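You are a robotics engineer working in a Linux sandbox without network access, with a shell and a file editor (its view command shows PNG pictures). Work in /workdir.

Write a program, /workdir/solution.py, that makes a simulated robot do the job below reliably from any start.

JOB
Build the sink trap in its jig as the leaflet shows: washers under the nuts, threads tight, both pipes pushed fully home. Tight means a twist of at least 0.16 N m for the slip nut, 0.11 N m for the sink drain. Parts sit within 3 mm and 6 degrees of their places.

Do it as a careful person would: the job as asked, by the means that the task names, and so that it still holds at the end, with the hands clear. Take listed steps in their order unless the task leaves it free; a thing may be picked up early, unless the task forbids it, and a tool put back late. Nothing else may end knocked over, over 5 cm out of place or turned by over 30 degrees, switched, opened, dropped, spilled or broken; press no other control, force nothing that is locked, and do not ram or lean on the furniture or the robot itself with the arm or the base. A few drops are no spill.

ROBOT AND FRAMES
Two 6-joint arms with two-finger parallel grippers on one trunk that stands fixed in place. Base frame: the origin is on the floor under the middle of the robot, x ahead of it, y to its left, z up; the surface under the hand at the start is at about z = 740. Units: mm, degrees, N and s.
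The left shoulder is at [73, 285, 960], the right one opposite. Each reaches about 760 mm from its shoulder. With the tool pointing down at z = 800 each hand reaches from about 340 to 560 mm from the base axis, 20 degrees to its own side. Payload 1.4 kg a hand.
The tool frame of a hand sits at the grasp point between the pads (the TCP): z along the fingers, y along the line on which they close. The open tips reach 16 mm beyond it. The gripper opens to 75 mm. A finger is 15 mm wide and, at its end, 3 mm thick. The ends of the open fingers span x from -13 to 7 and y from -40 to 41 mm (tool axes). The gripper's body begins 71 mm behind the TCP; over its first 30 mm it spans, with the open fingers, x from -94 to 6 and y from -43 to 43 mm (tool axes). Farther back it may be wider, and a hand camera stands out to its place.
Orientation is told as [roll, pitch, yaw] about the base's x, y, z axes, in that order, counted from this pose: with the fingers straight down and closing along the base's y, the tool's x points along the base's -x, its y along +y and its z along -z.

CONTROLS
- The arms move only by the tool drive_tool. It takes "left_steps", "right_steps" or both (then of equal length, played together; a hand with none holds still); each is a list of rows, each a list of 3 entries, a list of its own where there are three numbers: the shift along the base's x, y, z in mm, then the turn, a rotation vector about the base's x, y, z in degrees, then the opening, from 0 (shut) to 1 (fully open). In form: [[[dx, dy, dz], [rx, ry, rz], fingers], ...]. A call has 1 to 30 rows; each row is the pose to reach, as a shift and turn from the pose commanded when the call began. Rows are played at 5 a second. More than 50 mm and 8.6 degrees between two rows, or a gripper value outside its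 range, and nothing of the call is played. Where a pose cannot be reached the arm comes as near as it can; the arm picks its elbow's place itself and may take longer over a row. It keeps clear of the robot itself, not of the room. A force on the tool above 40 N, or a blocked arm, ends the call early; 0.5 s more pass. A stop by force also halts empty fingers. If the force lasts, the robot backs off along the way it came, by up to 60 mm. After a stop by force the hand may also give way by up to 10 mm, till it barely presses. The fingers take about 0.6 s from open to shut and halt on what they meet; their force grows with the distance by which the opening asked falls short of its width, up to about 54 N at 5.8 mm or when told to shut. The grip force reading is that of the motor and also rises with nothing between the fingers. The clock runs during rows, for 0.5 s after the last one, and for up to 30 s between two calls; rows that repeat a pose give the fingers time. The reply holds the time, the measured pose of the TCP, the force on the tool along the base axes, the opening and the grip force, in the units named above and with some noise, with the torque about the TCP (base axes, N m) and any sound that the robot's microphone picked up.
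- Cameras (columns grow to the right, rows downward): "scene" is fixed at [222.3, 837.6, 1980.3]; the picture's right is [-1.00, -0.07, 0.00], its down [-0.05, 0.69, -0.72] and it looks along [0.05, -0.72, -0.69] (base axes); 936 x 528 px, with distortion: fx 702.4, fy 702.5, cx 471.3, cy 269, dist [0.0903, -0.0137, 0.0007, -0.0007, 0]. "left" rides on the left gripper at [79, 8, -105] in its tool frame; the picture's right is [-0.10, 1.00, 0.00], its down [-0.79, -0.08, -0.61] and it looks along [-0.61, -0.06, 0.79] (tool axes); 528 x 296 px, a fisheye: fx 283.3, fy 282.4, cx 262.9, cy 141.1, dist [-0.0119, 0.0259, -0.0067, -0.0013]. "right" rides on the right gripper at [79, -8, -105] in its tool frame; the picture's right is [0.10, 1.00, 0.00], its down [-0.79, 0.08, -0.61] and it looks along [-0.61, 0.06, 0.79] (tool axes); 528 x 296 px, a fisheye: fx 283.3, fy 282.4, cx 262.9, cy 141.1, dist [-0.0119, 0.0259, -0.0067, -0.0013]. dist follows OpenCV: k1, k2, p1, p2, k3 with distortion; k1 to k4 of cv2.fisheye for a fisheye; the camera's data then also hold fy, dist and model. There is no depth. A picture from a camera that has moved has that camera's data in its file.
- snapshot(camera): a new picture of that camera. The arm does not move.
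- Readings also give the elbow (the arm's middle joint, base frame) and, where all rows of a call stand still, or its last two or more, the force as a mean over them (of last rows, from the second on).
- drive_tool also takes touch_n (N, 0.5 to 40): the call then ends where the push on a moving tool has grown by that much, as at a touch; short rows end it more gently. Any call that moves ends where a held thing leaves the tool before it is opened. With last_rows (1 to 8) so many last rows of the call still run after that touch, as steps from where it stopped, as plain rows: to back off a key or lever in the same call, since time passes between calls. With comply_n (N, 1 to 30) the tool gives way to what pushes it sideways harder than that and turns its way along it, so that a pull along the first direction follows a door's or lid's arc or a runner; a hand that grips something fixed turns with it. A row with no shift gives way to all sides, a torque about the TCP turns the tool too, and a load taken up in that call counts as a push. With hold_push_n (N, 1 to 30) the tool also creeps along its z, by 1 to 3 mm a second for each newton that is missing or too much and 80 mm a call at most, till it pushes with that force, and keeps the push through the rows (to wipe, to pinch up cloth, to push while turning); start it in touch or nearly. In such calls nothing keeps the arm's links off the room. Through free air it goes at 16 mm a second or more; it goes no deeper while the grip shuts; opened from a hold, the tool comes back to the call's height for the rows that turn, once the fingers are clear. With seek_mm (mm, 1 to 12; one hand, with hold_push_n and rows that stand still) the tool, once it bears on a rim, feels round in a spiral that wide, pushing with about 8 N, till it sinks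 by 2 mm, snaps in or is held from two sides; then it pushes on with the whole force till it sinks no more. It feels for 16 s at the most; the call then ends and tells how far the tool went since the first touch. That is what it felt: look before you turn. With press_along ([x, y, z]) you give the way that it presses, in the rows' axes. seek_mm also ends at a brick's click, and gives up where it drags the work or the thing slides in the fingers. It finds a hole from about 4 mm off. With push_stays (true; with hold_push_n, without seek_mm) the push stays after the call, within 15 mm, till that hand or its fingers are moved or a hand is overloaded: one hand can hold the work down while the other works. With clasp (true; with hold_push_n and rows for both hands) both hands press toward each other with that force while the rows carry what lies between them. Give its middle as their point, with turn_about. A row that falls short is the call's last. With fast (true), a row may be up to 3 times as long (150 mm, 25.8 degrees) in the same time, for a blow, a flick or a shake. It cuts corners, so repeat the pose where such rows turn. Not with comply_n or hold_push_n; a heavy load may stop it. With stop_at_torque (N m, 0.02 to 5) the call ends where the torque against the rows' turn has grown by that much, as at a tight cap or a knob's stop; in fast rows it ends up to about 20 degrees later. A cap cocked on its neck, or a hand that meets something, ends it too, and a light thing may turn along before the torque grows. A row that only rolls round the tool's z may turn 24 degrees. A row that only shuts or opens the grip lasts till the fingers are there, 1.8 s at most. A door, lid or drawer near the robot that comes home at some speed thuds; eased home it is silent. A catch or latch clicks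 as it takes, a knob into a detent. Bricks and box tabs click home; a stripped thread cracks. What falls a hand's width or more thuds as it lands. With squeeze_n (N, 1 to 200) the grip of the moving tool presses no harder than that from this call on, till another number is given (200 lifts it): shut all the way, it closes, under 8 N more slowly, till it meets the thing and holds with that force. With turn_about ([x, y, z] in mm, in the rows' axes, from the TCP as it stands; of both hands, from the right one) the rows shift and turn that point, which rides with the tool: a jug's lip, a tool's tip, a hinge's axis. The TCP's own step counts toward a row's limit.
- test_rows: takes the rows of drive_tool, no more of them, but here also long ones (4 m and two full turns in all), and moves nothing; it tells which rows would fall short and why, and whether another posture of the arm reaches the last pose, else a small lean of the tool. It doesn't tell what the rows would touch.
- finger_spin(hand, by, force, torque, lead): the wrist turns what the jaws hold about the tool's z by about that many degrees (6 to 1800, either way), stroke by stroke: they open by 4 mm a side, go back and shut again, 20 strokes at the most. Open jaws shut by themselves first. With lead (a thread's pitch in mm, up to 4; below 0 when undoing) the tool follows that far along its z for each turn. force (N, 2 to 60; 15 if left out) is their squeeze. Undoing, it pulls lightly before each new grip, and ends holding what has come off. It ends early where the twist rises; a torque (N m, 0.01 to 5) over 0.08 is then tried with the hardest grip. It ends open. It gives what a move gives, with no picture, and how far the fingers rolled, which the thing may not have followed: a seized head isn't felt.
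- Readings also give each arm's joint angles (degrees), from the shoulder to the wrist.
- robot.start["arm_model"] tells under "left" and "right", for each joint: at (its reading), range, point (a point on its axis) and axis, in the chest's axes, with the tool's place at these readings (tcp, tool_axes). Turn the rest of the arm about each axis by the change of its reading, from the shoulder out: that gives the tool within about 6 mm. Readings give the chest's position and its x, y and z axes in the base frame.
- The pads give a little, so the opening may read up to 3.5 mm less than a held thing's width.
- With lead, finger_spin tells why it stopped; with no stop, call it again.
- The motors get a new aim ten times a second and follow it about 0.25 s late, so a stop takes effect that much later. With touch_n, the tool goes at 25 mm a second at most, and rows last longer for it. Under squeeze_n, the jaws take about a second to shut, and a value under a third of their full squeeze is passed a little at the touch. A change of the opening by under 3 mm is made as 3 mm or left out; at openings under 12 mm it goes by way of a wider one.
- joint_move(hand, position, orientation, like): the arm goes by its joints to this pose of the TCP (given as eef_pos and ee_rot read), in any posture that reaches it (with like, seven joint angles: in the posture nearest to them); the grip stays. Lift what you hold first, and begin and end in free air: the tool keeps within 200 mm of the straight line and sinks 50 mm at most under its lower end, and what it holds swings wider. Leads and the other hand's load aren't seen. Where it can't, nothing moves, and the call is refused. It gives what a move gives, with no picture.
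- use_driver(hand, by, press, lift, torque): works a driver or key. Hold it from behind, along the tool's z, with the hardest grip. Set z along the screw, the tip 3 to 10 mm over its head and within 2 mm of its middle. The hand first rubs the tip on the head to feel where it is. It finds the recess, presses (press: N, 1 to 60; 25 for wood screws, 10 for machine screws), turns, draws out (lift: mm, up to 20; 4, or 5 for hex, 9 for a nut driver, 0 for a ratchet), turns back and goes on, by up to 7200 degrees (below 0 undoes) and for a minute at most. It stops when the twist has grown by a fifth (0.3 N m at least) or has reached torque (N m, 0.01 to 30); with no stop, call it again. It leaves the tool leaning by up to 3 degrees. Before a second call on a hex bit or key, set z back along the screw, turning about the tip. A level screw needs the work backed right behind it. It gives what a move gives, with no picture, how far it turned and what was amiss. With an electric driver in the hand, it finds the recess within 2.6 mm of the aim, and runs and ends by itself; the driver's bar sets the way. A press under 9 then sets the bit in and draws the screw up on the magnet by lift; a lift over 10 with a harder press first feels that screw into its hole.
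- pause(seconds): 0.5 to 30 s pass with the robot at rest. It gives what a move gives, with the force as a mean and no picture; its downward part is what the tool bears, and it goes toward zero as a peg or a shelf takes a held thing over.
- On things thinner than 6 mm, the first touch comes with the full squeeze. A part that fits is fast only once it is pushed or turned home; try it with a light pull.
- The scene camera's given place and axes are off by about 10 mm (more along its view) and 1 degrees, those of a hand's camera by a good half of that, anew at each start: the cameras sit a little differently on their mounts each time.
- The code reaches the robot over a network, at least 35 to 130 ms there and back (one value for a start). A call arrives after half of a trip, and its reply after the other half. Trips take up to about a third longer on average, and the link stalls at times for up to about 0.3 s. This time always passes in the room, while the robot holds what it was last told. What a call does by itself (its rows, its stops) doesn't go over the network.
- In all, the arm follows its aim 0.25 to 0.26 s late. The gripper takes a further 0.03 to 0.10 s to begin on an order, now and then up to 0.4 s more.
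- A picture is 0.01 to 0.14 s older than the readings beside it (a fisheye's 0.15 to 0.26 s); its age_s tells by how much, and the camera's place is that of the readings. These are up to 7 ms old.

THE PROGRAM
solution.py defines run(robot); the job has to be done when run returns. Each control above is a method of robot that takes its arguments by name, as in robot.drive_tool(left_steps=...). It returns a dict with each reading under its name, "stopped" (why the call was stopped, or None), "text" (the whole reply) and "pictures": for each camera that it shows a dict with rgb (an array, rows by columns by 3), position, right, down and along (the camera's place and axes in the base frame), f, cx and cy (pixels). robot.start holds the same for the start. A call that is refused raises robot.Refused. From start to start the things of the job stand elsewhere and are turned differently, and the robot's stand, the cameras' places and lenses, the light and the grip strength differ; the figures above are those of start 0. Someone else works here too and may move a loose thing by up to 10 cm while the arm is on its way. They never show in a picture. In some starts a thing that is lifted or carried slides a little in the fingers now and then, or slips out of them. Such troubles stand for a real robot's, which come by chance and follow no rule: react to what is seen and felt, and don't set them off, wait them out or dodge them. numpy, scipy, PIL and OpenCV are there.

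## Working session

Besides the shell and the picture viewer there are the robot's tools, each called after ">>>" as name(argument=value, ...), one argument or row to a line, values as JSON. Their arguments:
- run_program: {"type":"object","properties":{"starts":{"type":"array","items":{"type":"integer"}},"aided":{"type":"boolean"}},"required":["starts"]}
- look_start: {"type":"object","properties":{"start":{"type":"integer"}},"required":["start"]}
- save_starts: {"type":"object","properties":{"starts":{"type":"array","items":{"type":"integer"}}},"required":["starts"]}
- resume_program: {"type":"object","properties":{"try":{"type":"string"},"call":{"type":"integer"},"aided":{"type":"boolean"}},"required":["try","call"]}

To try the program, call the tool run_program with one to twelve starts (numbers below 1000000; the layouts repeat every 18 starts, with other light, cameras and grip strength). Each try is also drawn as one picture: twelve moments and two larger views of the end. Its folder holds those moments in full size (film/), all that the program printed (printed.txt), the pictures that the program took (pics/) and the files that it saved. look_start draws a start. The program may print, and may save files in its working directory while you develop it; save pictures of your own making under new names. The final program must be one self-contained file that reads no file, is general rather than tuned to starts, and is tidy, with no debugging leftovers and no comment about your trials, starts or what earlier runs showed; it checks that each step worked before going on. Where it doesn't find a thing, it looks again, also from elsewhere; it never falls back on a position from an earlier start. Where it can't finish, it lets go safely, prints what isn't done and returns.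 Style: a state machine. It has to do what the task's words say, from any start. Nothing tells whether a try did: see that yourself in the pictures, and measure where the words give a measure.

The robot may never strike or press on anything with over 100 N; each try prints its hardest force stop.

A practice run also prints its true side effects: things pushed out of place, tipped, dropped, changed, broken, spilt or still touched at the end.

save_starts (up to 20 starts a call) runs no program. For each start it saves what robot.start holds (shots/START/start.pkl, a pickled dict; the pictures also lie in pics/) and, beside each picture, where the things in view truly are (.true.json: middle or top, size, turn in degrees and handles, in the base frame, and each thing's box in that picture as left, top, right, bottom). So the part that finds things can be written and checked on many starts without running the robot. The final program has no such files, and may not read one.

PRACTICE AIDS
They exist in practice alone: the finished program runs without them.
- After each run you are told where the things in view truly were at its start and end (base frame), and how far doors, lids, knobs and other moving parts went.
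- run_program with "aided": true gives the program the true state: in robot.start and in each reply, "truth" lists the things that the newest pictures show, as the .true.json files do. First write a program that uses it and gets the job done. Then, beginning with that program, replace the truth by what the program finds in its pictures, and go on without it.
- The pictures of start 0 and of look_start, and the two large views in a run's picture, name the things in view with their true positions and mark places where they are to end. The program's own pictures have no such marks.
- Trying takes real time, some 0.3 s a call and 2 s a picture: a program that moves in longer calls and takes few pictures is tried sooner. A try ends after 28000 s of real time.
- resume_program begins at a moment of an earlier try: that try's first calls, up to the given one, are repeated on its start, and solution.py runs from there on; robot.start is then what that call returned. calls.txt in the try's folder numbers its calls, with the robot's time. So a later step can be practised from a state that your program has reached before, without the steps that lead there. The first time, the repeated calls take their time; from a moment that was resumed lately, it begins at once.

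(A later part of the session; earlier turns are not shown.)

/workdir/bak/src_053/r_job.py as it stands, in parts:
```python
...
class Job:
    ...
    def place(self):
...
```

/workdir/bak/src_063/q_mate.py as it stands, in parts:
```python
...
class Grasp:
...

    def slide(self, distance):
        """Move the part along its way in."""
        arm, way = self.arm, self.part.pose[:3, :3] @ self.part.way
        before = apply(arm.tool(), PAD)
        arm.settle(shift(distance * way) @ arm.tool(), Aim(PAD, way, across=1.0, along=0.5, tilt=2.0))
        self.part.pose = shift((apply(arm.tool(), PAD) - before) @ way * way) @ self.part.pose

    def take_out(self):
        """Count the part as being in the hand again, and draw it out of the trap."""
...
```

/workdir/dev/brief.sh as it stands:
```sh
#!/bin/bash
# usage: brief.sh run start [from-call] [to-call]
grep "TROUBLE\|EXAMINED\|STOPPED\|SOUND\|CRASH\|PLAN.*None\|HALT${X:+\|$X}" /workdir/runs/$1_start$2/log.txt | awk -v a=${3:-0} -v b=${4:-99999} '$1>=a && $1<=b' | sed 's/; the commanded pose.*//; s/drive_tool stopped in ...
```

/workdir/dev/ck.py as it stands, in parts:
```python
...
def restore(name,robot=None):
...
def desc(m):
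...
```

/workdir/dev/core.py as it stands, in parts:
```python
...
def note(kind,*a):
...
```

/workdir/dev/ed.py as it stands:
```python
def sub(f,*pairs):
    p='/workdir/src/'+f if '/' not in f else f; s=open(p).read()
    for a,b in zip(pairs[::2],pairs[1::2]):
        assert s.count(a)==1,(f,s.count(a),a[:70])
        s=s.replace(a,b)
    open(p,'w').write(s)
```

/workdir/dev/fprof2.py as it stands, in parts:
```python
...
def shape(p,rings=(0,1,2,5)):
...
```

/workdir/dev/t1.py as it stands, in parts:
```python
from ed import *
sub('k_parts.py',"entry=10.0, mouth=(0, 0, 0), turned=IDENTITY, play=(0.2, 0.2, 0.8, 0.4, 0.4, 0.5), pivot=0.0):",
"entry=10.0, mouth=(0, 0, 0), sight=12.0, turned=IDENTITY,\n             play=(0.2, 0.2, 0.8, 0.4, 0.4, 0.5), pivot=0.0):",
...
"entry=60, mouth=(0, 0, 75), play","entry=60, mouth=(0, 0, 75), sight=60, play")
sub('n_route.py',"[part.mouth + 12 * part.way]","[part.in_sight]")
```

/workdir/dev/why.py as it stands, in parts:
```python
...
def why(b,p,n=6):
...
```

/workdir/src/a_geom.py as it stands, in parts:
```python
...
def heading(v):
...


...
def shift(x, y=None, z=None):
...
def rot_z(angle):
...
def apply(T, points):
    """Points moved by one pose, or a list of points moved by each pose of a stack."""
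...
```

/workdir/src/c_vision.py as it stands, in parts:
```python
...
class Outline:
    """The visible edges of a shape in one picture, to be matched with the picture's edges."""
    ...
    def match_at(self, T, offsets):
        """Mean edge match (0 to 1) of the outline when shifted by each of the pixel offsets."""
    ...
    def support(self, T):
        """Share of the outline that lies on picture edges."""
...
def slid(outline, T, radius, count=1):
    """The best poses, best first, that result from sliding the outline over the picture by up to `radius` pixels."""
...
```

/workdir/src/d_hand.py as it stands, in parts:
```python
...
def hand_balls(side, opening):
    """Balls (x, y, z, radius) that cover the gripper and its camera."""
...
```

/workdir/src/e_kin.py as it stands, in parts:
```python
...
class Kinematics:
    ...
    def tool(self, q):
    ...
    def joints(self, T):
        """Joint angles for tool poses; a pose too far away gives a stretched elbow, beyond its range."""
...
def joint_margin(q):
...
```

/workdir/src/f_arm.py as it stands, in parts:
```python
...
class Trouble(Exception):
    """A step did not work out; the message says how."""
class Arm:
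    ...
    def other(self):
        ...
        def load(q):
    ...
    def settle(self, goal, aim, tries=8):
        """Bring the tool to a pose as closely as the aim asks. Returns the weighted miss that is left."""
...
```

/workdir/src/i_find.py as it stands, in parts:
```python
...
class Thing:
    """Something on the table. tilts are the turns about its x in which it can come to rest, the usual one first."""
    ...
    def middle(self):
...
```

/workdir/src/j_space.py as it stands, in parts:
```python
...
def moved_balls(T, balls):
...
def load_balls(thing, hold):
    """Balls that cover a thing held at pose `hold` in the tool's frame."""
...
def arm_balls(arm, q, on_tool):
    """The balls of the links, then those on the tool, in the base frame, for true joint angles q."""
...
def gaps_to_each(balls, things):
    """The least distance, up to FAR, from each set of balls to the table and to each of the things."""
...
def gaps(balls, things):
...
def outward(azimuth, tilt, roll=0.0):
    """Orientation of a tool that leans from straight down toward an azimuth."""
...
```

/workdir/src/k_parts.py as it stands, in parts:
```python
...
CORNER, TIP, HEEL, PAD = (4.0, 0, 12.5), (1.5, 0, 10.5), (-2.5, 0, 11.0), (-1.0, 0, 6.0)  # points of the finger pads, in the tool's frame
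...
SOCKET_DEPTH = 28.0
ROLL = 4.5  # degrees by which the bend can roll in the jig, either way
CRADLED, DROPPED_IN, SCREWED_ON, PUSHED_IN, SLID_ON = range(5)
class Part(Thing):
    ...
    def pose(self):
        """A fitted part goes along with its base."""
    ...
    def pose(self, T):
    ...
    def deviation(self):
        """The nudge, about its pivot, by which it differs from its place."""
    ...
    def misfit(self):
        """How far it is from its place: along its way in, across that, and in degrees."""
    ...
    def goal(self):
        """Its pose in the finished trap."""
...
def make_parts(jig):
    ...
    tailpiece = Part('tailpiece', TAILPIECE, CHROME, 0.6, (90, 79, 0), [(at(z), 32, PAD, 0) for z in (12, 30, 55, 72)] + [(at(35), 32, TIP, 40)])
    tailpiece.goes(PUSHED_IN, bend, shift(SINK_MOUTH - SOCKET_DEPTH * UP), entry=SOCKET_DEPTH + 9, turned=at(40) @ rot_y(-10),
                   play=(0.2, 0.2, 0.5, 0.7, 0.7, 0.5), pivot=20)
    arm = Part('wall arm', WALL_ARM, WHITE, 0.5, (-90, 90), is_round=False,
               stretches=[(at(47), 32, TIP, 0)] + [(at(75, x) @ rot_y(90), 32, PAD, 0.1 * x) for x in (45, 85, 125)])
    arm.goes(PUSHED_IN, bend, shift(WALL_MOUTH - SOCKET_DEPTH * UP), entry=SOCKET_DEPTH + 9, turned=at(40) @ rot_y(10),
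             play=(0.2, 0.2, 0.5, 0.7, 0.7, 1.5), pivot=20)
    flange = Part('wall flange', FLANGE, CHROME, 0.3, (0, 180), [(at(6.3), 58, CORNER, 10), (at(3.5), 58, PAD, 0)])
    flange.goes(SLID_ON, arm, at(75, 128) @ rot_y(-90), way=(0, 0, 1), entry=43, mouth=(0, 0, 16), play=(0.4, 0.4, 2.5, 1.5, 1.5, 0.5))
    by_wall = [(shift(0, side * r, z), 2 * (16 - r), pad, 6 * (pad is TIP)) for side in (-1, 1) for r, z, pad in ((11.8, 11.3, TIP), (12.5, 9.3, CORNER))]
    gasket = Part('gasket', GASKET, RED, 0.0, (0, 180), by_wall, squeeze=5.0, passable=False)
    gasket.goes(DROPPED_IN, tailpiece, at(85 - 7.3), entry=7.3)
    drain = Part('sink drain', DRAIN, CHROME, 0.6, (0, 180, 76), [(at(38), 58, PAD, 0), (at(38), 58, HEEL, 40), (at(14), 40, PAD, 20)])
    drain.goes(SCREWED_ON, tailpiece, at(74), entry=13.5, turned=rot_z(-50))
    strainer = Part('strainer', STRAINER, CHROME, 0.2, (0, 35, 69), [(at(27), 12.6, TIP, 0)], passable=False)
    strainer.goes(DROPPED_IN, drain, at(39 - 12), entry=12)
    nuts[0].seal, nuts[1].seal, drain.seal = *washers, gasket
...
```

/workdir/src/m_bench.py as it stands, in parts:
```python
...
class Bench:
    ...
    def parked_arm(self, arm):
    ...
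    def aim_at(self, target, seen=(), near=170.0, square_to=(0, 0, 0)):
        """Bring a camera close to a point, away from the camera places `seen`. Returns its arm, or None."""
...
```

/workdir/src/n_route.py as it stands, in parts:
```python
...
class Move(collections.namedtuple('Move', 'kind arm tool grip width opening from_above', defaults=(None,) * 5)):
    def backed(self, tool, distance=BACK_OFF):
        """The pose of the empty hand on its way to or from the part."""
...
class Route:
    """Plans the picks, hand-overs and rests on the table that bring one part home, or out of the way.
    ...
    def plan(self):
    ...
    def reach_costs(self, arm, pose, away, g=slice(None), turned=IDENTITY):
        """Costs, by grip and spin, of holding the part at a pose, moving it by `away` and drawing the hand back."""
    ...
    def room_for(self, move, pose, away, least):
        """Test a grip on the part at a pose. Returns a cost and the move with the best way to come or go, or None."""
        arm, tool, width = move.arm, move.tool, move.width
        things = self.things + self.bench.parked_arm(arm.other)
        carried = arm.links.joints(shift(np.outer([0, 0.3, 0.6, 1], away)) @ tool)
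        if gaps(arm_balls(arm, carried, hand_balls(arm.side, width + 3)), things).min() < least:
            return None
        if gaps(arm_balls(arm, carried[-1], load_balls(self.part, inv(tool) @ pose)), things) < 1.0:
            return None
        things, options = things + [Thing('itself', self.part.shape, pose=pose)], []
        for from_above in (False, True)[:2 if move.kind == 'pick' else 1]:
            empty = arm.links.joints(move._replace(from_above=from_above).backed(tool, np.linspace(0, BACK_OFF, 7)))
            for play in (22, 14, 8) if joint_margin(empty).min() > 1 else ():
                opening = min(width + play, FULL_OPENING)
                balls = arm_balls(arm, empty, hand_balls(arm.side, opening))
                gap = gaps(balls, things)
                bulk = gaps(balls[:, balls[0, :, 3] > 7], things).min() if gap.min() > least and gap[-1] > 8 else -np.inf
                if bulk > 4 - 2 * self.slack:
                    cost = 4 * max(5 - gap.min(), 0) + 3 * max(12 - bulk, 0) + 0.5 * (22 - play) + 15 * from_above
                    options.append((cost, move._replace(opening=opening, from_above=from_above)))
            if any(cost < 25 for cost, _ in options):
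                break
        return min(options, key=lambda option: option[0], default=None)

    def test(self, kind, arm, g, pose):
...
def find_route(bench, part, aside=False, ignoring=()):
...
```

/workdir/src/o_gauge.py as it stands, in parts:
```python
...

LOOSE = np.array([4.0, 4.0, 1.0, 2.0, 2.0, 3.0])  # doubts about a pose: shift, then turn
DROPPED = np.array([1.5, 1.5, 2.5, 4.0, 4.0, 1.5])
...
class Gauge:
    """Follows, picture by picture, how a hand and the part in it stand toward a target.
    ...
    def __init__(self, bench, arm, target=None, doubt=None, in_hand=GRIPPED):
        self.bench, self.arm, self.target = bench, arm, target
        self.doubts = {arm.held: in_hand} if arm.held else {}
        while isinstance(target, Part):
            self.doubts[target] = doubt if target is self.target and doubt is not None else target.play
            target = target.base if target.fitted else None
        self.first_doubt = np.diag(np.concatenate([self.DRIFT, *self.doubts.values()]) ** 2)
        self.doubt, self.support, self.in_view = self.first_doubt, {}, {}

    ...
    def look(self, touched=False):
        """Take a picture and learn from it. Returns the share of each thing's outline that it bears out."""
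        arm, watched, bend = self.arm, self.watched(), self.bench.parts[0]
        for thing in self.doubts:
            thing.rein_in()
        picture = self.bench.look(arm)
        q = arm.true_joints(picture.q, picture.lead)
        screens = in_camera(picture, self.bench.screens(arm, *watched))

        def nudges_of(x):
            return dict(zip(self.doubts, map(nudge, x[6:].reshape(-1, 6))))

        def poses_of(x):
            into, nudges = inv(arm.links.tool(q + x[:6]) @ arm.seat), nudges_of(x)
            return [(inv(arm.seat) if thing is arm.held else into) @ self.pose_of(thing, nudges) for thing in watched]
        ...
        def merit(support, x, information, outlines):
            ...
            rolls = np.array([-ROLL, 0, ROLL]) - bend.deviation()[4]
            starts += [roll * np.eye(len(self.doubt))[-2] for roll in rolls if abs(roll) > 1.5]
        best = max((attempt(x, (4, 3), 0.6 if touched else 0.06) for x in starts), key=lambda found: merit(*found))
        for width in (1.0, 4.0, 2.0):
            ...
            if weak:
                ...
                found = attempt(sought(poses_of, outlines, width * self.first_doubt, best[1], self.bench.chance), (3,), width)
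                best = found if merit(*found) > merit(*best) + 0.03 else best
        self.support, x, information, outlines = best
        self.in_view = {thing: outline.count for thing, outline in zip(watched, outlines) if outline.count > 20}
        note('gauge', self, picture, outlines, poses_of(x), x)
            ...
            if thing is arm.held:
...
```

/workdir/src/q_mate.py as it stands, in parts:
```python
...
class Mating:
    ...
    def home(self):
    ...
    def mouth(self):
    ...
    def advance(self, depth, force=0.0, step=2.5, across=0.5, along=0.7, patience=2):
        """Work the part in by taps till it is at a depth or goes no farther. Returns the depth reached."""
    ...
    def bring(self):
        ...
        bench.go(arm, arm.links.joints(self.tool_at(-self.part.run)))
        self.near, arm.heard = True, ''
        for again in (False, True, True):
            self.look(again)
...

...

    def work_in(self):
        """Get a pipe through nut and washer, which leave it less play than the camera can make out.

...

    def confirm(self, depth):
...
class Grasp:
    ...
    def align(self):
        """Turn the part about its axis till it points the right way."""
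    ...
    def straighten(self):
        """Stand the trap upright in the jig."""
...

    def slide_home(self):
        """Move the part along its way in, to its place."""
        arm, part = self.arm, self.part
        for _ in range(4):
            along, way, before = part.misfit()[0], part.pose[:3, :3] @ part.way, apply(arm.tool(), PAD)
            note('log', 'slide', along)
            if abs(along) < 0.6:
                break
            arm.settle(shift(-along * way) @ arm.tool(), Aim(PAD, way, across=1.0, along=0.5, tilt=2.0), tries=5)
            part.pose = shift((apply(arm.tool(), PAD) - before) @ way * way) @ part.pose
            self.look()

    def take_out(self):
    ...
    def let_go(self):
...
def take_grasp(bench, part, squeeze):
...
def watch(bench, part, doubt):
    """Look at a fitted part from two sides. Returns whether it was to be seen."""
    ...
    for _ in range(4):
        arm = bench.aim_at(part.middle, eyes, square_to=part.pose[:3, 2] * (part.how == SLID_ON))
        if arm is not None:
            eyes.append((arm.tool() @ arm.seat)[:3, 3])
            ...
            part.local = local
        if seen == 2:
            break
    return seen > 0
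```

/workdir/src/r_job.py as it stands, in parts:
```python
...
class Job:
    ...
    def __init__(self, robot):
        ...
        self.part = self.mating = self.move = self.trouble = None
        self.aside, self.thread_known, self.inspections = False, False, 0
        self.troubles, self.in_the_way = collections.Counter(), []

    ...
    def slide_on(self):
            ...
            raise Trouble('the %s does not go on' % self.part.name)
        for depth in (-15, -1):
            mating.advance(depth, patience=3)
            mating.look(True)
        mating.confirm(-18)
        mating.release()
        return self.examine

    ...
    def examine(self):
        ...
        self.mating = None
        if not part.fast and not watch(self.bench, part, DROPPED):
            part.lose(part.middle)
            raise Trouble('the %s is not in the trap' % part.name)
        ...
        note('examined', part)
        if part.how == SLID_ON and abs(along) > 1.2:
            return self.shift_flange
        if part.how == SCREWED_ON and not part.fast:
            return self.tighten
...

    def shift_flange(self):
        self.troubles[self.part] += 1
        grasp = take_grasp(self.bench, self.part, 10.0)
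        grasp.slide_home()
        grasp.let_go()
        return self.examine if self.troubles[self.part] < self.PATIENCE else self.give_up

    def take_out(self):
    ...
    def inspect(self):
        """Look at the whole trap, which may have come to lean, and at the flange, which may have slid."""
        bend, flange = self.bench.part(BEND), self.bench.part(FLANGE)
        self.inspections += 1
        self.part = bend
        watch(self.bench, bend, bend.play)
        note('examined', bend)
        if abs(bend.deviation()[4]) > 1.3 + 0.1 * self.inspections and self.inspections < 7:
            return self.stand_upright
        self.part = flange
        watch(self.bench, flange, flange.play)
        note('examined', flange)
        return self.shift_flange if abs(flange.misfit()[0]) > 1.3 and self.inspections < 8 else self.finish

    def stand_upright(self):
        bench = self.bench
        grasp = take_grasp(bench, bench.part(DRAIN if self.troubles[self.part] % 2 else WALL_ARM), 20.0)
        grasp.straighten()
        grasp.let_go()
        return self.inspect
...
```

```bash
cd /workdir/dev; cat > e1.py <<'EOF'
from ed import sub
sub('q_mate.py',
"""        self.near, arm.heard = True, ''
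""","""        self.near, arm.heard, arm.other.heard = True, '', ''
""",
"""    def work_in(self):""",
"""    def slide(self, depth):
        \"\"\"Move a ring along the pipe that it is on, without drawing it toward the pipe's middle.\"\"\"
        off = self.mouth() - apply(self.home(), self.part.mouth)
        self.aside = off - off @ self.way() * self.way()
        self.advance(depth, across=0.8, patience=3)
        self.look(True)

    def work_in(self):""",
"""    def slide_home(self):
        \"\"\"Move the part along its way in, to its place.\"\"\"
        arm, part = self.arm, self.part
        for _ in range(4):
            along, way, before = part.misfit()[0], part.pose[:3, :3] @ part.way, apply(arm.tool(), PAD)
            note('log', 'slide', along)
            if abs(along) < 0.6:
                break
            arm.settle(shift(-along * way) @ arm.tool(), Aim(PAD, way, across=1.0, along=0.5, tilt=2.0), tries=5)
            part.pose = shift((apply(arm.tool(), PAD) - before) @ way * way) @ part.pose
            self.look()
""",
"""    def slide(self, distance):
        \"\"\"Move the part along its way in.\"\"\"
        arm, part = self.arm, self.part
        way, before = part.pose[:3, :3] @ part.way, apply(arm.tool(), PAD)
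        arm.settle(shift(distance * way) @ arm.tool(), Aim(PAD, way, across=1.0, along=0.4, tilt=2.0))
        part.pose = shift((apply(arm.tool(), PAD) - before) @ way * way) @ part.pose
        note('log', 'slid', distance, (apply(arm.tool(), PAD) - before) @ way)
""",
"""        arm = bench.aim_at(part.middle, eyes, square_to=part.pose[:3, 2] * (part.how == SLID_ON))
""","""        arm = bench.aim_at(part.middle, eyes)
""",
"""        if seen == 2:
            break
    return seen > 0""",
"""        if seen == 2:
            break
    return seen > 0


def watch_flange(bench, flange):
    \"\"\"Find where on its pipe the flange hangs, from views square to the pipe. Returns whether it was to be seen.\"\"\"
    pipe, depths = flange.base, np.arange(-36, 40, 0.4)
    places, eyes, matches = flange.place @ shift([-FLANGE_PLAY, 0, 0] + np.outer(depths, flange.way)), [], []
    for _ in range(5):
        arm = bench.aim_at(apply(flange.goal(), flange.shape.middle), eyes, square_to=flange.goal()[:3, 2])
        if arm is None:
            continue
        eyes.append((arm.tool() @ arm.seat)[:3, 3])
        gauge = Gauge(bench, arm, pipe)
        if gauge.look(True)[pipe] < 0.45:
            continue
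        seen = inv(arm.tool() @ arm.seat) @ pipe.pose
        outlines = [Outline(gauge.picture, FLANGE, seen @ place, [(WALL_ARM, seen)]) for place in places]
        if np.median([outline.count for outline in outlines]) > 40:
            matches.append([outline.match_at(seen @ place, np.zeros((1, 2)))[0] * (outline.count > 20) for outline, place in zip(outlines, places)])
            match = np.mean(matches, 0)
            best = np.argmax(match)
            flange.local = places[best]
            note('log', 'flange', depths[np.argmax(matches[-1])], depths[best], match[best], match[np.abs(depths - depths[best]) > 3].max())
            note('watched', flange, len(matches))
            if len(matches) > 1 and match[best] > max(0.45, match[np.abs(depths - depths[best]) > 3].max() + 0.1):
                return True
    return bool(matches) and match[best] > 0.45""")
sub('k_parts.py',
"""ROLL = 4.5 ""","""FLANGE_PLAY = 1.6  # by which the flange's hole is wider in radius than the pipe
ROLL = 4.5 """,
"play=(0.4, 0.4, 2.5, 1.5, 1.5, 0.5))","play=(0.4, 0.4, 1.2, 1.5, 1.5, 0.5))")
sub('o_gauge.py',
"LOOSE = np.array([4.0, 4.0, 1.0, 2.0, 2.0, 3.0])","LOOSE = np.array([4.0, 4.0, 1.0, 1.2, 1.2, 3.0])",
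"""                best = found if merit(*found) > merit(*best) + 0.03 else best
""","""                jump = found[1] - best[1]
                if merit(*found) > merit(*best) + 0.03 + 0.004 * jump @ np.linalg.solve(self.first_doubt, jump):
                    best = found
""",
"self.doubt, self.support, self.in_view = self.first_doubt, {}, {}","self.doubt, self.support, self.in_view, self.picture = self.first_doubt, {}, {}, None",
"        picture = self.bench.look(arm)\n","        picture = self.picture = self.bench.look(arm)\n")
sub('r_job.py',
"""        for depth in (-15, -1):
            mating.advance(depth, patience=3)
            mating.look(True)
        mating.confirm(-18)
""","""        for depth in (-15, 0):
            mating.slide(depth)
        mating.confirm(-18)
        if mating.gauge.support[self.part.base] < 0.35:
            raise Trouble('the %s is not to be seen' % self.part.base.name)
""",
"""        if not part.fast and not watch(self.bench, part, DROPPED):
""","""        if not (part.fast or (watch_flange(self.bench, part) if part.how == SLID_ON else watch(self.bench, part, DROPPED))):
""",
"""        if part.how == SLID_ON and abs(along) > 1.2:
            return self.shift_flange
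""","""        if part.how == SLID_ON and self.is_flange_off():
            return self.shift_flange
""",
"""    def shift_flange(self):
        self.troubles[self.part] += 1
        grasp = take_grasp(self.bench, self.part, 10.0)
        grasp.slide_home()
        grasp.let_go()
        return self.examine if self.troubles[self.part] < self.PATIENCE else self.give_up
""","""    def is_flange_off(self):
        return abs(self.part.misfit()[0]) > min(1.3 + 0.2 * self.flange_shifts, 2.3)

    def shift_flange(self):
        along = self.part.misfit()[0]
        self.flange_shifts += 1
        if self.flange_shifts > self.PATIENCE:
            raise Trouble('the %s does not stay in its place' % self.part.name)
        grasp = take_grasp(self.bench, self.part, 10.0)
        grasp.slide(-along - 0.5 * np.sign(along))
        grasp.let_go()
        return self.examine
""",
"self.aside, self.thread_known, self.inspections = False, False, 0","self.aside, self.thread_known, self.inspections, self.flange_shifts = False, False, 0, 0",
"""        \"\"\"Look at the whole trap, which may have come to lean, and at the flange, which may have slid.\"\"\"
        bend, flange = self.bench.part(BEND), self.bench.part(FLANGE)
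        self.inspections += 1
        self.part = bend
        watch(self.bench, bend, bend.play)
        note('examined', bend)
        if abs(bend.deviation()[4]) > 1.3 + 0.1 * self.inspections and self.inspections < 7:
            return self.stand_upright
        self.part = flange
        watch(self.bench, flange, flange.play)
        note('examined', flange)
        return self.shift_flange if abs(flange.misfit()[0]) > 1.3 and self.inspections < 8 else self.finish

    def stand_upright(self):
        bench = self.bench
        grasp = take_grasp(bench, bench.part(DRAIN if self.troubles[self.part] % 2 else WALL_ARM), 20.0)
        grasp.straighten()
""","""        \"\"\"Look at the whole trap: it may have come to lean, its wall arm may have swung and the flange slid.\"\"\"
        bench = self.bench
        bend, wall_arm, flange = map(bench.part, (BEND, WALL_ARM, FLANGE))
        self.inspections += 1
        self.part = bend
        for part in (bend, wall_arm):
            watch(bench, part, part.play)
            note('examined', part)
        lean, swung, leeway = abs(bend.deviation()[4]), abs(wall_arm.deviation()[5]), 0.1 * self.inspections
        if (lean > 1.3 + leeway or swung > 1.0 + leeway) and self.inspections < 8:
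            return self.stand_upright
        self.part = flange
        if not watch_flange(bench, flange):
            raise Trouble('the %s is not to be seen' % flange.name)
        note('examined', flange)
        return self.shift_flange if self.is_flange_off() else self.finish

    def stand_upright(self):
        bench = self.bench
        grasp = take_grasp(bench, bench.part(DRAIN if self.troubles[self.part] % 2 else WALL_ARM), 20.0)
        if not grasp.part.is_round:
            grasp.align()
        grasp.straighten()
""")
EOF
python e1.py; cat w3.py why.py; ls ../runs/065_start28/*.pkl | tail -30
```

```text
from why import *
np.set_printoptions(suppress=True,linewidth=200,precision=1)
job,_=restore('/workdir/runs/065_start28/ck_719_plan.pkl'); b=job.bench; p=job.part
for slack in (0,2.5,4.5):
    r=Route(b,p,False,slack=slack); arm=b.arms[1]
    costs=r.reach_costs(arm,p.pose,LIFT*UP)[1].min(1); ok=np.flatnonzero(np.isfinite(costs)); good=[]
    for g in ok:
        t=r.test('pick',arm,g,p.pose)
        if t: good.append((g,round(costs[g]),round(t[0]),desc(t[1]),r.homing[arm][g].round()))
    t=time.time(); print(slack,len(ok),good,len(r.rests),r.plan(),time.time()-t)
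for f in ('065_start29/ck_434_plan','065_start40/ck_1428_plan'):
    job,_=restore('/workdir/runs/'+f+'.pkl'); b=job.bench; p=job.part; print(f,p.middle); why(b,p,5)
from plan0 import *
def why(b,p,n=6):
    things=b.things(p)+[TRUNK]; out=[]
    for arm in b.arms:
        tools=p.pose@p.spins@p.grips[:,None]; Q=arm.links.joints(tools); m=joint_margin(Q)
        ok=np.argwhere(m>0); print(arm.name,'reachable',len(ok),'best margin %.1f'%np.nanmax(m))
        for g,s in ok:
            T=tools[g,s]; each=gaps_to_each(arm_balls(arm,Q[g,s],hand_balls(arm.side,min(p.widths[g]+8,75))),things)
            ml,mb=(joint_margin(arm.links.joints(U)) for U in (shift(30*UP)@T,drawn_back(T)))
            out.append((min(each.min(),m[g,s]),arm.name,'tilt %d z%d'%(angle_between(T[:3,2],-UP),apply(p.grips[g],PAD)[2]),Q[g,s].round(0),'margins %.1f %.1f %.1f'%(m[g,s],ml,mb),'gap %.1f'%each.min(),(['table']+[t.name for t in things])[each.argmin()]))
    for o in sorted(out,key=lambda o:-o[0])[:n]: print('  ',*o[1:])
if __name__=='__main__':
  for s,k in ((9,9),(15,3),(22,5),(15,8)):
    b=load(str(s)).bench; print(s,b.parts[k].name,b.parts[k].middle,'jig',b.jig.pose[:3,3],heading(b.jig.pose[:3,0])); why(b,b.parts[k])
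../runs/065_start28/ck_602_plan.pkl
../runs/065_start28/ck_605_set_on_thread.pkl
../runs/065_start28/ck_634_tighten.pkl
../runs/065_start28/ck_714_choose.pkl
../runs/065_start28/ck_714_examine.pkl
../runs/065_start28/ck_714_look_for_thread.pkl
../runs/065_start28/ck_714_plan.pkl
../runs/065_start28/ck_719_make_room.pkl
../runs/065_start28/ck_719_plan.pkl
../runs/065_start28/ck_719_recover.pkl
../runs/065_start28/ck_720_plan.pkl
../runs/065_start28/ck_720_search.pkl
../runs/065_start28/ck_72_take_stock.pkl
../runs/065_start28/ck_742_recover.pkl
../runs/065_start28/ck_743_plan.pkl
../runs/065_start28/ck_743_search.pkl
../runs/065_start28/ck_828_look_for_thread.pkl
../runs/065_start28/ck_828_plan.pkl
../runs/065_start28/ck_832_make_room.pkl
../runs/065_start28/ck_832_plan.pkl
../runs/065_start28/ck_832_recover.pkl
../runs/065_start28/ck_833_plan.pkl
../runs/065_start28/ck_833_search.pkl
../runs/065_start28/ck_913_look_for_thread.pkl
../runs/065_start28/ck_913_plan.pkl
../runs/065_start28/ck_919_make_room.pkl
../runs/065_start28/ck_919_plan.pkl
../runs/065_start28/ck_919_recover.pkl
../runs/065_start28/ck_920_plan.pkl
../runs/065_start28/ck_920_search.pkl
```

```bash
cd /workdir/dev; cat > e2.py <<'EOF'
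from ed import sub
sub('q_mate.py',
"""    for _ in range(5):
        arm = bench.aim_at(apply(flange.goal()""","""    flange.local = places[np.argmin(np.abs(depths - flange.misfit()[0]))]
    for _ in range(5):
        arm = bench.aim_at(apply(flange.goal()""",
"gauge = Gauge(bench, arm, pipe)","gauge = Gauge(bench, arm, flange, DROPPED)",
"""    return bool(matches) and match[best] > 0.45""","""    if matches:
        flange.local = places[best]
    return bool(matches) and match[best] > 0.45""")
EOF
python e2.py; cat > w4.py <<'EOF'
from why import *
np.set_printoptions(suppress=True,linewidth=200,precision=1)
job,_=restore('/workdir/runs/065_start28/ck_719_plan.pkl'); b=job.bench; p=job.part
print(p.middle,p.pose[:3,2],[a.links.base for a in b.arms])
why(b,p,8)
r=Route(b,p,False,slack=4.5); arm=b.arms[1]
tools,costs=r.reach_costs(arm,p.pose,LIFT*UP); 
things=r.things+b.parked_arm(arm.other)
for g in np.flatnonzero(np.isfinite(costs.min(1))):
    ss=np.flatnonzero(np.isfinite(costs[g])); out=[]
    for s in ss:
        T=tools[g,s]; out.append((gaps(arm_balls(arm,arm.links.joints(T),hand_balls(arm.side,40)),things),costs[g,s],list(np.argsort(costs[g])).index(s)))
    print(g,len(ss),np.round(max(out),1))
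EOF
python w4.py | head -70
```

```text
[ 696.5 -508.8  756. ] [-0.5 -0.8 -0. ] [array([ 60., 300., 960.]), array([  60., -300.,  960.])]
left reachable 0 best margin -252.1
right reachable 901 best margin 40.5
   right tilt 41 z35 [-20.  81.  30.  34.  67. -78.] margins 7.6 5.2 28.4 gap -1.0 table
   right tilt 46 z35 [-22.  81.  32.  31.  58. -79.] margins 9.8 8.4 28.3 gap -1.2 table
   right tilt 52 z36 [-24.  83.  29.  31.  50. -81.] margins 7.3 6.7 25.1 gap -1.2 table
   right tilt 40 z38 [-21.  72.  56.  12.  90.  99.] margins 19.4 19.4 19.4 gap -2.3 table
   right tilt 40 z37 [-19.  71.  55.  14.  99. 101.] margins 17.5 17.5 16.9 gap -2.5 table
   right tilt 40 z32 [-10.  85.  27.  31. 104. -72.] margins 4.6 4.1 30.5 gap -2.5 table
   right tilt 42 z38 [-24.  73.  54.  11.  81.  97.] margins 21.1 21.1 21.7 gap -2.6 table
   right tilt 40 z36 [-17.  72.  52.  19. 108. 103.] margins 15.1 15.1 13.9 gap -2.9 table
10 2 [-14.1  49.2   1. ]
11 4 [-8.3 36.3  2. ]
12 6 [-7.6 36.7  4. ]
13 7 [-8.1 21.3  4. ]
14 7 [-8.5 11.   3. ]
15 6 [-8.7 10.4  3. ]
16 6 [-8.9 11.6  3. ]
17 7 [-9.  13.6  3. ]
18 7 [-8.9 16.4  3. ]
19 8 [-8.7 21.3  4. ]
20 7 [-11.3  31.5   4. ]
21 7 [-17.6  35.9   2. ]
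23 5 [-25.7  66.6   4. ]
24 7 [-19.5  37.4   4. ]
25 7 [-14.7  46.4   6. ]
26 7 [-9.8 35.5  6. ]
27 6 [-7.3 11.   3. ]
28 6 [-7.8 10.2  3. ]
29 6 [-8.2 12.5  3. ]
30 6 [-8.4 17.4  4. ]
31 7 [-8.5 32.7  4. ]
32 6 [-8.7 56.1  4. ]
33 4 [-18.8  56.1   3. ]
34 3 [-39.7  68.2   2. ]
35 1 [-58.6  95.3   0. ]
51 4 [-8.2 53.5  2. ]
52 5 [-7.2 51.4  4. ]
53 6 [-7.6 28.8  4. ]
54 7 [-6.5 43.3  6. ]
55 6 [-7.  30.1  5. ]
56 6 [-7.3 25.3  5. ]
57 6 [-7.5 24.   5. ]
58 7 [-5.8 87.9  6. ]
59 8 [-6.3 98.2  7. ]
60 8 [-7.3 38.6  6. ]
61 7 [-11.3  31.    4. ]
62 7 [-19.7  35.6   2. ]
63 5 [-23.8  60.2   0. ]
71 5 [-25.7  65.3   4. ]
72 7 [-18.4  36.6   4. ]
73 7 [-14.7  44.6   6. ]
74 7 [-5.4 33.4  6. ]
75 6 [-5.5 26.9  5. ]
76 6 [-5.5 24.   5. ]
77 6 [-6.  27.9  5. ]
78 6 [-6.5 37.1  5. ]
79 6 [-7.  58.8  5. ]
80 6 [-8.7 44.2  4. ]
81 6 [-10.4  79.    5. ]
82 3 [-32.3  52.1   2. ]
83 2 [-51.3  94.5   1. ]
98 2 [-17.2  52.5   1. ]
99 5 [-7.2 84.6  4. ]
100 6 [-7.2 36.2  4. ]
101 7 [-6. 54.  6.]
102 6 [-6.5 32.4  5. ]
103 6 [-7.  23.7  5. ]
104 6 [-7.3 20.7  5. ]
105 7 [-5.5 73.6  6. ]
```

```bash
cd /workdir/dev; cat > w4.py <<'EOF'
from why import *
np.set_printoptions(suppress=True,linewidth=200,precision=1)
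job,_=restore('/workdir/runs/065_start28/ck_719_plan.pkl'); b=job.bench; p=job.part
r=Route(b,p,False,slack=4.5); arm=b.arms[1]
tools,costs=r.reach_costs(arm,p.pose,LIFT*UP); 
things=r.things+b.parked_arm(arm.other); L=[]
for g,s in np.argwhere(np.isfinite(costs)):
    T=tools[g,s]; L.append((gaps(arm_balls(arm,arm.links.joints(T),hand_balls(arm.side,40)),things),g,s))
for gap,g,s in sorted(L)[::-1][:6]:
    T=tools[g,s]; m=Move('pick',arm,T,inv(p.pose)@T,32.)
    carried = arm.links.joints(shift(np.outer([0, 0.3, 0.6, 1], LIFT*UP)) @ T)
    print(g,s,round(gap,1),costs[g,s].round(),gaps(arm_balls(arm, carried, hand_balls(arm.side, 35)), things),gaps(arm_balls(arm, carried[-1], load_balls(p, inv(T) @ p.pose)), things))
    for fa in (0,1):
        empty = arm.links.joints(m._replace(from_above=fa).backed(T, np.linspace(0, BACK_OFF, 7)))
        balls = arm_balls(arm, empty, hand_balls(arm.side, 40)); th=things+[Thing('itself', p.shape, pose=p.pose)]
        print('   ',joint_margin(empty),gaps(balls,th),gaps(balls[:, balls[0, :, 3] > 7], th).min())
    print('   ',r.room_for(m,p.pose,LIFT*UP,-3.8) is not None, r.test('pick',arm,g,p.pose) is not None, r.homing[arm][g], r.homing[arm.other][g])
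print(len(r.rests),r.plan())
EOF
python w4.py
```

```text
194 12 -1.0 77.0 [ 0.2  6.6 11.1 17.1] 0.38360151320675584
    [ 7.6 12.8 16.9 20.3 23.3 26.  28.4] [-1.   3.9  5.3  8.2 12.3 17.1 22.4] 19.119402874934224
    [7.6 7.3 6.8 6.1 5.2 4.  2.4] [-1.   0.2 -1.6 -0.1  4.1  9.7 16. ] 19.119402874934224
    False False 69.67464552661606 inf
195 12 -1.2 73.0 [ 0.1  6.2 10.7 16.7] 0.38360151320675584
    [ 9.8 14.2 17.8 20.9 23.6 26.1 28.3] [-1.2  3.9  4.9  7.3 10.7 14.9 19.6] 17.128807471386345
    [9.8 9.7 9.4 9.  8.4 7.6 6.5] [-1.2  0.2 -1.8 -0.2  3.9  9.5 15.9] 17.128807471386345
    False False 65.28455473413761 inf
196 12 -1.2 81.0 [ 0.1  5.9 10.4 16.4] 0.3836015132071111
    [ 7.3 11.8 15.3 18.2 20.8 23.1 25.1] [-1.2  3.4  4.5  6.3  9.1 12.5 16.4] 14.842209689572684
    [7.3 7.4 7.4 7.1 6.7 6.1 5.2] [-1.2  0.2 -1.8 -0.2  3.9  9.5 15.9] 14.842209689572684
    False False 61.41026093542416 inf
213 31 -2.3 20.0 [-0.7  8.3 13.  19. ] 0.383601513206969
    [19.4 19.4 19.4 19.4 19.4 19.4 19.4] [-2.3  3.4  6.7 10.9 16.3 22.3 28.7] 7.79832158706407
    [19.4 19.4 19.4 19.4 19.4 19.4 19.4] [-2.3 -0.8 -2.3 -2.4  1.8  7.6 14. ] 7.79832158706407
    False False 81.3111218338647 80.04888068121001
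214 31 -2.5 24.0 [-0.9  8.1 12.7 18.7] 0.38360151320692637
    [17.5 17.4 17.3 17.2 17.1 17.  16.9] [-2.5  3.2  6.6 10.9 16.3 22.3 28.8] 12.289543739809755
    [17.5 17.5 17.5 17.5 17.5 17.5 17.5] [-2.5 -0.8 -2.5 -2.6  1.6  7.3 13.8] 12.289543739809755
    False False 95.46919762628079 81.83436973205819
190 13 -2.5 79.0 [-0.9  8.1 13.2 19.2] 0.38360151320692637
    [ 4.6 11.7 16.7 20.9 24.5 27.6 30.5] [-2.5  3.2  6.6 10.9 16.3 22.3 28.8] 19.76166026370572
    [4.6 4.8 4.8 4.6 4.1 3.4 2.3] [-2.5 -0.8 -2.5 -2.6  1.6  7.3 13.8] 19.76166026370572
    False False inf inf
65 None
```

```bash
cd /workdir/dev; cat > w5.py <<'EOF'
from why import *
np.set_printoptions(suppress=True,linewidth=200,precision=1)
job,_=restore('/workdir/runs/065_start28/ck_719_plan.pkl'); b=job.bench; p=job.part
things=b.things(p)
for up in (0,15,30):
    print(dict(zip(['table']+[t.name for t in things],gaps_to_each(load_balls(p,shift(up*UP)@p.pose),things).round(1))))
for t in things: print(t.name,t.middle,t.pose[:3,2])
EOF
python w5.py; ls ../runs/065_start28/ | grep -v pkl; ls ../shots | head -50
```

```text
{'table': np.float64(-1.0), 'jig': np.float64(40.0), 'leaflet': np.float64(-14.6), 'peg board': np.float64(33.4), 'pegs': np.float64(40.0), 'trap bend': np.float64(40.0), 'slip washer': np.float64(40.0), 'slip nut': np.float64(40.0), 'wall arm': np.float64(40.0), 'wall flange': np.float64(40.0), 'gasket': np.float64(40.0), 'sink drain': np.float64(40.0), 'strainer': np.float64(40.0)}
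{'table': np.float64(14.0), 'jig': np.float64(40.0), 'leaflet': np.float64(-7.1), 'peg board': np.float64(36.2), 'pegs': np.float64(40.0), 'trap bend': np.float64(40.0), 'slip washer': np.float64(40.0), 'slip nut': np.float64(40.0), 'wall arm': np.float64(40.0), 'wall flange': np.float64(40.0), 'gasket': np.float64(40.0), 'sink drain': np.float64(40.0), 'strainer': np.float64(40.0)}
{'table': np.float64(29.0), 'jig': np.float64(40.0), 'leaflet': np.float64(0.4), 'peg board': np.float64(40.0), 'pegs': np.float64(40.0), 'trap bend': np.float64(40.0), 'slip washer': np.float64(40.0), 'slip nut': np.float64(40.0), 'wall arm': np.float64(40.0), 'wall flange': np.float64(40.0), 'gasket': np.float64(40.0), 'sink drain': np.float64(40.0), 'strainer': np.float64(40.0)}
jig [ 538.9 -210.2  770.3] [0. 0. 1.]
leaflet [ 875.  -304.4  850. ] [0. 0. 1.]
peg board [ 553.5 -472.4  747. ] [-0. -0.  1.]
pegs [ 553.5 -472.4  760. ] [-0. -0.  1.]
trap bend [ 538.5 -211.3  821.8] [-0.  -0.1  1. ]
slip washer [ 536.7 -175.7  885.3] [-0.  -0.1  1. ]
slip washer [ 539.2 -253.7  859.3] [-0.  -0.1  1. ]
slip nut [ 537.2 -175.7  883.3] [-0.  -0.1  1. ]
slip nut [ 538.9 -254.1  857.9] [-0.  -0.1  1. ]
wall arm [ 507.6 -680.4  756. ] [-0.3 -1.  -0. ]
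wall flange [431.4 223.  748. ] [-0.  0.  1.]
gasket [ 523.1 -539.7  766.9] [0. 0. 1.]
sink drain [688.  -11.7 766.9] [ 0.8 -0.3  0.5]
strainer [ 429.6 -462.6  756.8] [-0.  0.  1.]
calls.txt
film
film.png
g
lag.txt
log.txt
pics
printed.txt
solution.py
0
1
10
1000
1001
1002
1003
1004
1005
11
12
13
14
15
16
17
18
19
2
20
21
22
23
28
29
3
4
5
500006
500007
500008
500009
500010
500011
6
7
8
9
```

```bash
cd /workdir; ls shots/28 shots/28/pics runs/065_start28/film; cat shots/28/pics/*scene*.true.json | python -c "
import json,sys
d=json.load(sys.stdin)
for t in (d if isinstance(d,list) else d.get('things',d)): print(t)
" | cut -c1-220; sed -n '/^def find_leaflet/,/^def /p' src/*.py
```

```text
runs/065_start28/film:
00_0s.png
01_54s.png
02_124s.png
03_207s.png
04_346s.png
05_538s.png
06_742s.png
07_970s.png
08_1200s.png
09_1486s.png
10_1832s.png
11_2253s.png

shots/28:
pics
start.pkl

shots/28/pics:
000_left.json
000_left.png
000_left.true.json
000_right.json
000_right.png
000_right.true.json
000_scene.json
000_scene.png
000_scene.true.json
{'name': 'trap bend', 'centre': [386.0, -90.0, 760.0], 'size': [123.0, 43.0, 130.0], 'yaw': -87.0, 'tilt': 87, 'foot_top_z': [734.0, 786.0], 'box': [466, 318, 521, 344]}
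{'name': 'slip washer', 'centre': [482.0, -412.0, 767.0], 'size': [38.0, 38.0, 10.0], 'yaw': -88.0, 'tilt': 0, 'foot_top_z': [762.0, 772.0], 'box': [517, 235, 531, 248]}
{'name': 'slip washer', 'centre': [485.0, -482.0, 767.0], 'size': [38.0, 38.0, 10.0], 'yaw': -88.0, 'tilt': 0, 'foot_top_z': [762.0, 772.0], 'box': [528, 219, 542, 232]}
{'name': 'wall flange', 'centre': [413.0, 211.0, 748.0], 'size': [58.0, 58.0, 16.0], 'yaw': -86.0, 'tilt': 0, 'foot_top_z': [740.0, 756.0], 'box': [394, 421, 422, 449]}
{'name': 'tailpiece gasket', 'centre': [489.0, -552.0, 767.0], 'size': [32.0, 32.0, 10.0], 'yaw': -88.0, 'tilt': 0, 'foot_top_z': [762.0, 772.0], 'box': [540, 206, 552, 215]}
{'name': 'drain strainer', 'centre': [396.0, -471.0, 757.0], 'size': [42.0, 42.0, 34.0], 'yaw': 126.0, 'tilt': 0, 'foot_top_z': [740.0, 774.0], 'box': [554, 237, 570, 251]}
{'name': 'slip nut', 'centre': [513.0, 128.0, 750.0], 'size': [52.0, 52.0, 20.0], 'yaw': -29.0, 'tilt': 0, 'foot_top_z': [740.0, 760.0]}
{'name': 'slip nut', 'centre': [588.0, 303.0, 750.0], 'size': [52.0, 52.0, 20.0], 'yaw': 65.0, 'tilt': 0, 'foot_top_z': [740.0, 760.0], 'box': [302, 415, 328, 441]}
{'name': 'chrome tailpiece', 'centre': [655.0, -520.0, 756.0], 'size': [32.0, 32.0, 85.0], 'yaw': 147.0, 'tilt': 90, 'foot_top_z': [738.0, 773.0], 'box': [474, 189, 505, 208]}
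{'name': 'wall arm', 'centre': [464.0, -682.0, 756.0], 'size': [171.0, 32.0, 91.0], 'yaw': -17.0, 'tilt': 90, 'foot_top_z': [740.0, 772.0], 'box': [560, 178, 602, 215]}
{'name': 'sink drain', 'centre': [673.0, -35.0, 759.0], 'size': [58.0, 58.0, 39.0], 'yaw': -33.0, 'tilt': 0, 'foot_top_z': [740.0, 779.0], 'box': [367, 291, 392, 315]}
{'name': 'peg board', 'centre': [521.0, -485.0, 757.0], 'size': [220.0, 135.0, 34.0], 'yaw': -88.0, 'tilt': 0, 'foot_top_z': [740.0, 774.0], 'box': [483, 193, 563, 260]}
def find_leaflet(pictures, jig):
    """The pose of the leaflet's lower edge."""
    view = TopView(pictures, NEUTRAL, jig, 0, 380)
    grid = view.CELL * plane_grid(np.arange(-85, 86), np.arange(-55, 56), 0)

    def weights_at(yaw):
        x, y, _ = np.moveaxis(apply(rot_z(-yaw), grid), -1, 0)
        inside = (np.abs(x) < 220) & (y > 0) & (y < 40)
        outside = (np.abs(x) < 240) & (np.abs(y) < 30) & ~inside
        return (inside / inside.sum() - outside / outside.sum()).astype(np.float32)

    score, pose = view.best_places(weights_at, np.arange(-30, 31, 2), 1, 0)[0]
    return pose if score > 0.5 else None


def in_camera(picture, things):
```

```bash
cd /workdir/dev; python - <<'EOF'
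import cv2,glob,numpy as np
a=cv2.imread('../shots/28/pics/000_scene.png')[90:330,330:650]
a=cv2.resize(a,None,fx=2.5,fy=2.5,interpolation=cv2.INTER_CUBIC)
fs=sorted(glob.glob('../runs/065_start28/pics/71[5-9]*.png')); print(fs)
b=[cv2.imread(f)[::-1,::-1] for f in fs[:2]]
b=np.vstack(b); b=cv2.resize(b,(int(b.shape[1]*600/b.shape[0]),600))
cv2.imwrite('v.png',np.hstack([a,b]))
EOF
```

```text
[]Traceback (most recent call last):
  File "<stdin>", line 6, in <module>
    return _nx.concatenate(arrs, 0, dtype=dtype, casting=casting)
           ~~~~~~~~~~~~~~~^^^^^^^^^^^^^^^^^^^^^^^^^^^^^^^^^^^^^^^
ValueError: need at least one array to concatenate
```

```bash
cd /workdir/dev; ls ../runs/065_start28/pics | sed -n '1p;180,215p' | tr '\n' ' '; grep -n "thread" ../runs/065_start28/log.txt | head -8
```

```text
000_left.json 1131_right.png 1136_right.json 1136_right.png 1139_right.json 1139_right.png 1143_right.json 1143_right.png 1147_right.json 1147_right.png 114_left.json 114_left.png 1150_right.json 1150_right.png 1152_right.json 1152_right.png 1154_right.json 1154_right.png 1157_right.json 1157_right.png 1159_right.json 1159_right.png 1161_right.json 1161_right.png 1163_right.json 1163_right.png 1165_right.json 1165_right.png 1167_right.json 1167_right.png 1169_right.json 1169_right.png 1171_right.json 1171_right.png 1173_right.json 1173_right.png 118_left.json 173:343 STATE set_on_thread slip nut t=660 cpu=90
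271:605 STATE set_on_thread slip nut t=1157 cpu=108
333:714 STATE look_for_thread tailpiece t=1366 cpu=115
334:717 thread 0.76 0.88
335:719 thread 0.85 1.76
356:828 STATE look_for_thread tailpiece t=1622 cpu=130
357:830 thread 0.68 0.82
358:832 thread 0.7 2.11
```

```bash
cd /workdir/dev; python - <<'EOF'
import cv2,glob,numpy as np
a=cv2.imread('../shots/28/pics/000_scene.png')[90:330,330:650]
a=cv2.resize(a,None,fx=2,fy=2,interpolation=cv2.INTER_CUBIC)
fs=[f for n in range(715,722) for f in glob.glob('../runs/065_start28/pics/%d_*.png'%n)]; print(fs)
b=[cv2.imread(f)[::-1,::-1] for f in fs[:2]]
b=np.vstack(b); b=cv2.resize(b,(int(b.shape[1]*480/b.shape[0]),480))
cv2.imwrite('v.png',np.hstack([a,b]))
EOF
```

```text
['../runs/065_start28/pics/720_right.png']
```

View /workdir/dev/v.png

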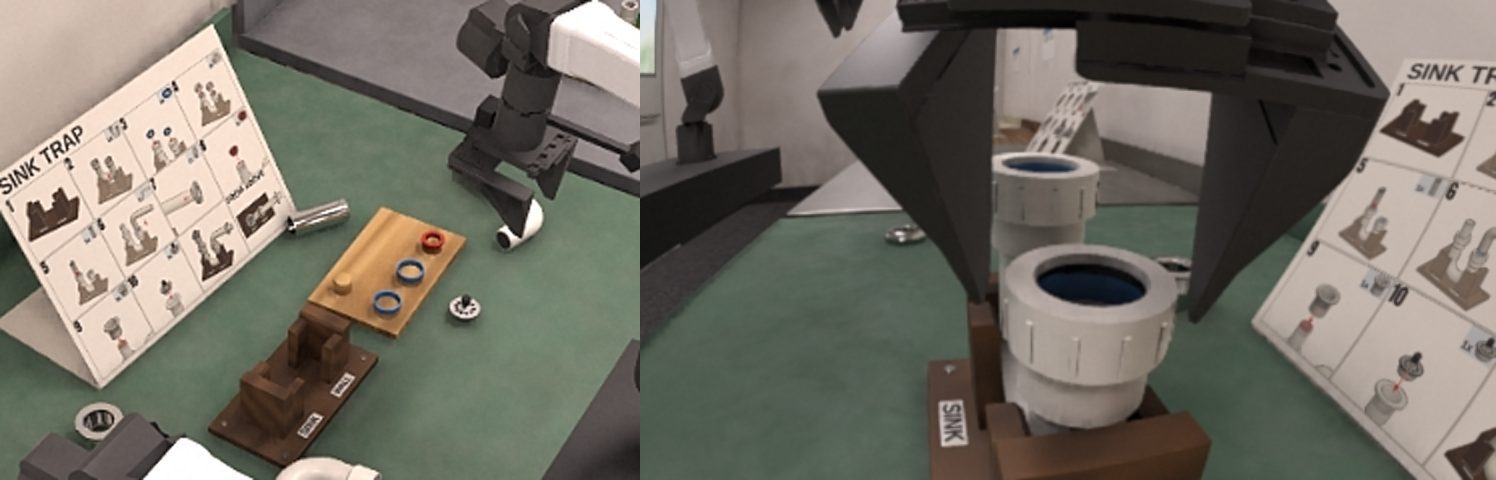

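```bash
cd /workdir/dev; cat > e3.py <<'EOF'
from ed import sub
sub('n_route.py',
"""        if gaps(arm_balls(arm, carried[-1], load_balls(self.part, inv(tool) @ pose)), things) < 1.0:
            return None
""","""        resting, lifted = gaps(arm_balls(arm, carried[[0, -1]], load_balls(self.part, inv(tool) @ pose)), things)
        if lifted < (min(1.0, resting + 5) if move.kind == 'pick' else 1.0):
            return None
""")
EOF
python e3.py; cat > w6.py <<'EOF'
from why import *
np.set_printoptions(suppress=True,linewidth=200,precision=1)
job,_=restore('/workdir/runs/065_start28/ck_719_plan.pkl'); b=job.bench; p=job.part
t=time.time(); print([desc(m) for m in find_route(b,p)],time.time()-t)
job,_=restore('/workdir/runs/065_start29/ck_434_plan.pkl'); b=job.bench; p=job.part; print(p.middle, JOINT_LOW,JOINT_HIGH)
why(b,p,4)
things=b.things(p)+[TRUNK]; me=Thing('it',p.shape,pose=p.pose); rng=np.random.default_rng(0); n=30000
for arm in b.arms:
    az=heading(p.middle-arm.links.base); way=-apply(rot_z(az),[1,0,0]); tilt=rng.uniform(20,70,n); roll=rng.uniform(-120,120,n)
    T=shift(p.middle+10*UP+np.outer(rng.uniform(-8,14,n),way)-np.outer(rng.uniform(4,10,n),UP))@outward(az+rng.uniform(-30,30,n),tilt,roll)@shift(-1.5,0,-15)
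    Q=arm.links.joints(T); ok=joint_margin(Q)>5; T,Q,tilt,roll=T[ok],Q[ok],tilt[ok],roll[ok]
    if not ok.any(): print(arm.name,'none'); continue
    B=moved_balls(T,hand_balls(arm.side,0)); g=gaps(B,[me]); g2=gaps(B,things); ok=(g>1)&(g2>5)
    for lo in (20,30,40,50,60):
        k=np.flatnonzero(ok&(tilt>lo)&(tilt<lo+10))
        if len(k): i=k[np.argmax(Q[k,2])]; print(arm.name,'tilt %d roll %d'%(tilt[i],roll[i]),Q[i],g[i].round(1),g2[i].round(1),apply(T[i],[1.5,0,15])-p.middle)
EOF
python w6.py; bash brief.sh 065 29 | cut -c1-170 | head -40
```

```text
['pick r z35 t46 j3=31 o8', 'put r z35 t37 j3=107 o22', 'pick r z55 t45 j3=121 o22', 'place r z55 t42 j3=83 o22'] 2.0274085998535156
[730.2  56.3 750. ] [-148.  -88.   22.  -88.    3. -118.] [173. 118. 175.  88. 177. 118.]
left reachable 202 best margin 41.5
right reachable 33 best margin 16.8
   left tilt 54 z25 [ 23.  88.  22.  16. 105.  11.] margins 0.5 0.8 35.1 gap -1.2 table
   left tilt 54 z25 [21. 83. 33. 10. 95.  4.] margins 10.6 10.8 39.3 gap -1.2 table
   left tilt 54 z25 [19. 83. 33. 10. 85. -3.] margins 10.6 10.9 39.4 gap -1.2 table
   left tilt 54 z25 [ 17.  88.  23.  16.  75. -11.] margins 0.7 1.1 35.2 gap -1.2 table
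left tilt 49 roll -77 [17.  80.2 41.6  8.3 92.3 79.8] 1.8 12.4 [-0.7  0.2  5.4]
left tilt 53 roll 77 [ 22.5  77.7  49.3  -0.2  85.7 -80.4] 1.3 12.7 [-0.6  0.2  5.9]
left tilt 62 roll 58 [ 25.1  81.8  45.7  -9.5  98.6 -54.4] 1.1 11.5 [ 7.4 -2.7  5.8]
168 !! the left arm cannot reach that far
169 STOPPED row 2 (left hand): the arm was blocked
170 PLAN nut None
250 EX trap bend -1.2 1.0 0.8 bend 510 -125 817 y-90 t1
299 EX washer 1.7 0.3 0.1 washer 509 -85 883 y-57 t0
347 EX washer 1.7 0.3 0.4 washer 509 -164 863 y-70 t0
347 PLAN nut None
347 !! the nut is not where it should be
442 !! the left arm cannot reach that far
443 STOPPED row 2 (left hand): the arm was blocked
444 PLAN nut None
444 !! the nut is not where it should be
570 !! the fingers did not close on the nut
572 PLAN nut None
572 !! the nut is not where it should be
572 HALT
```

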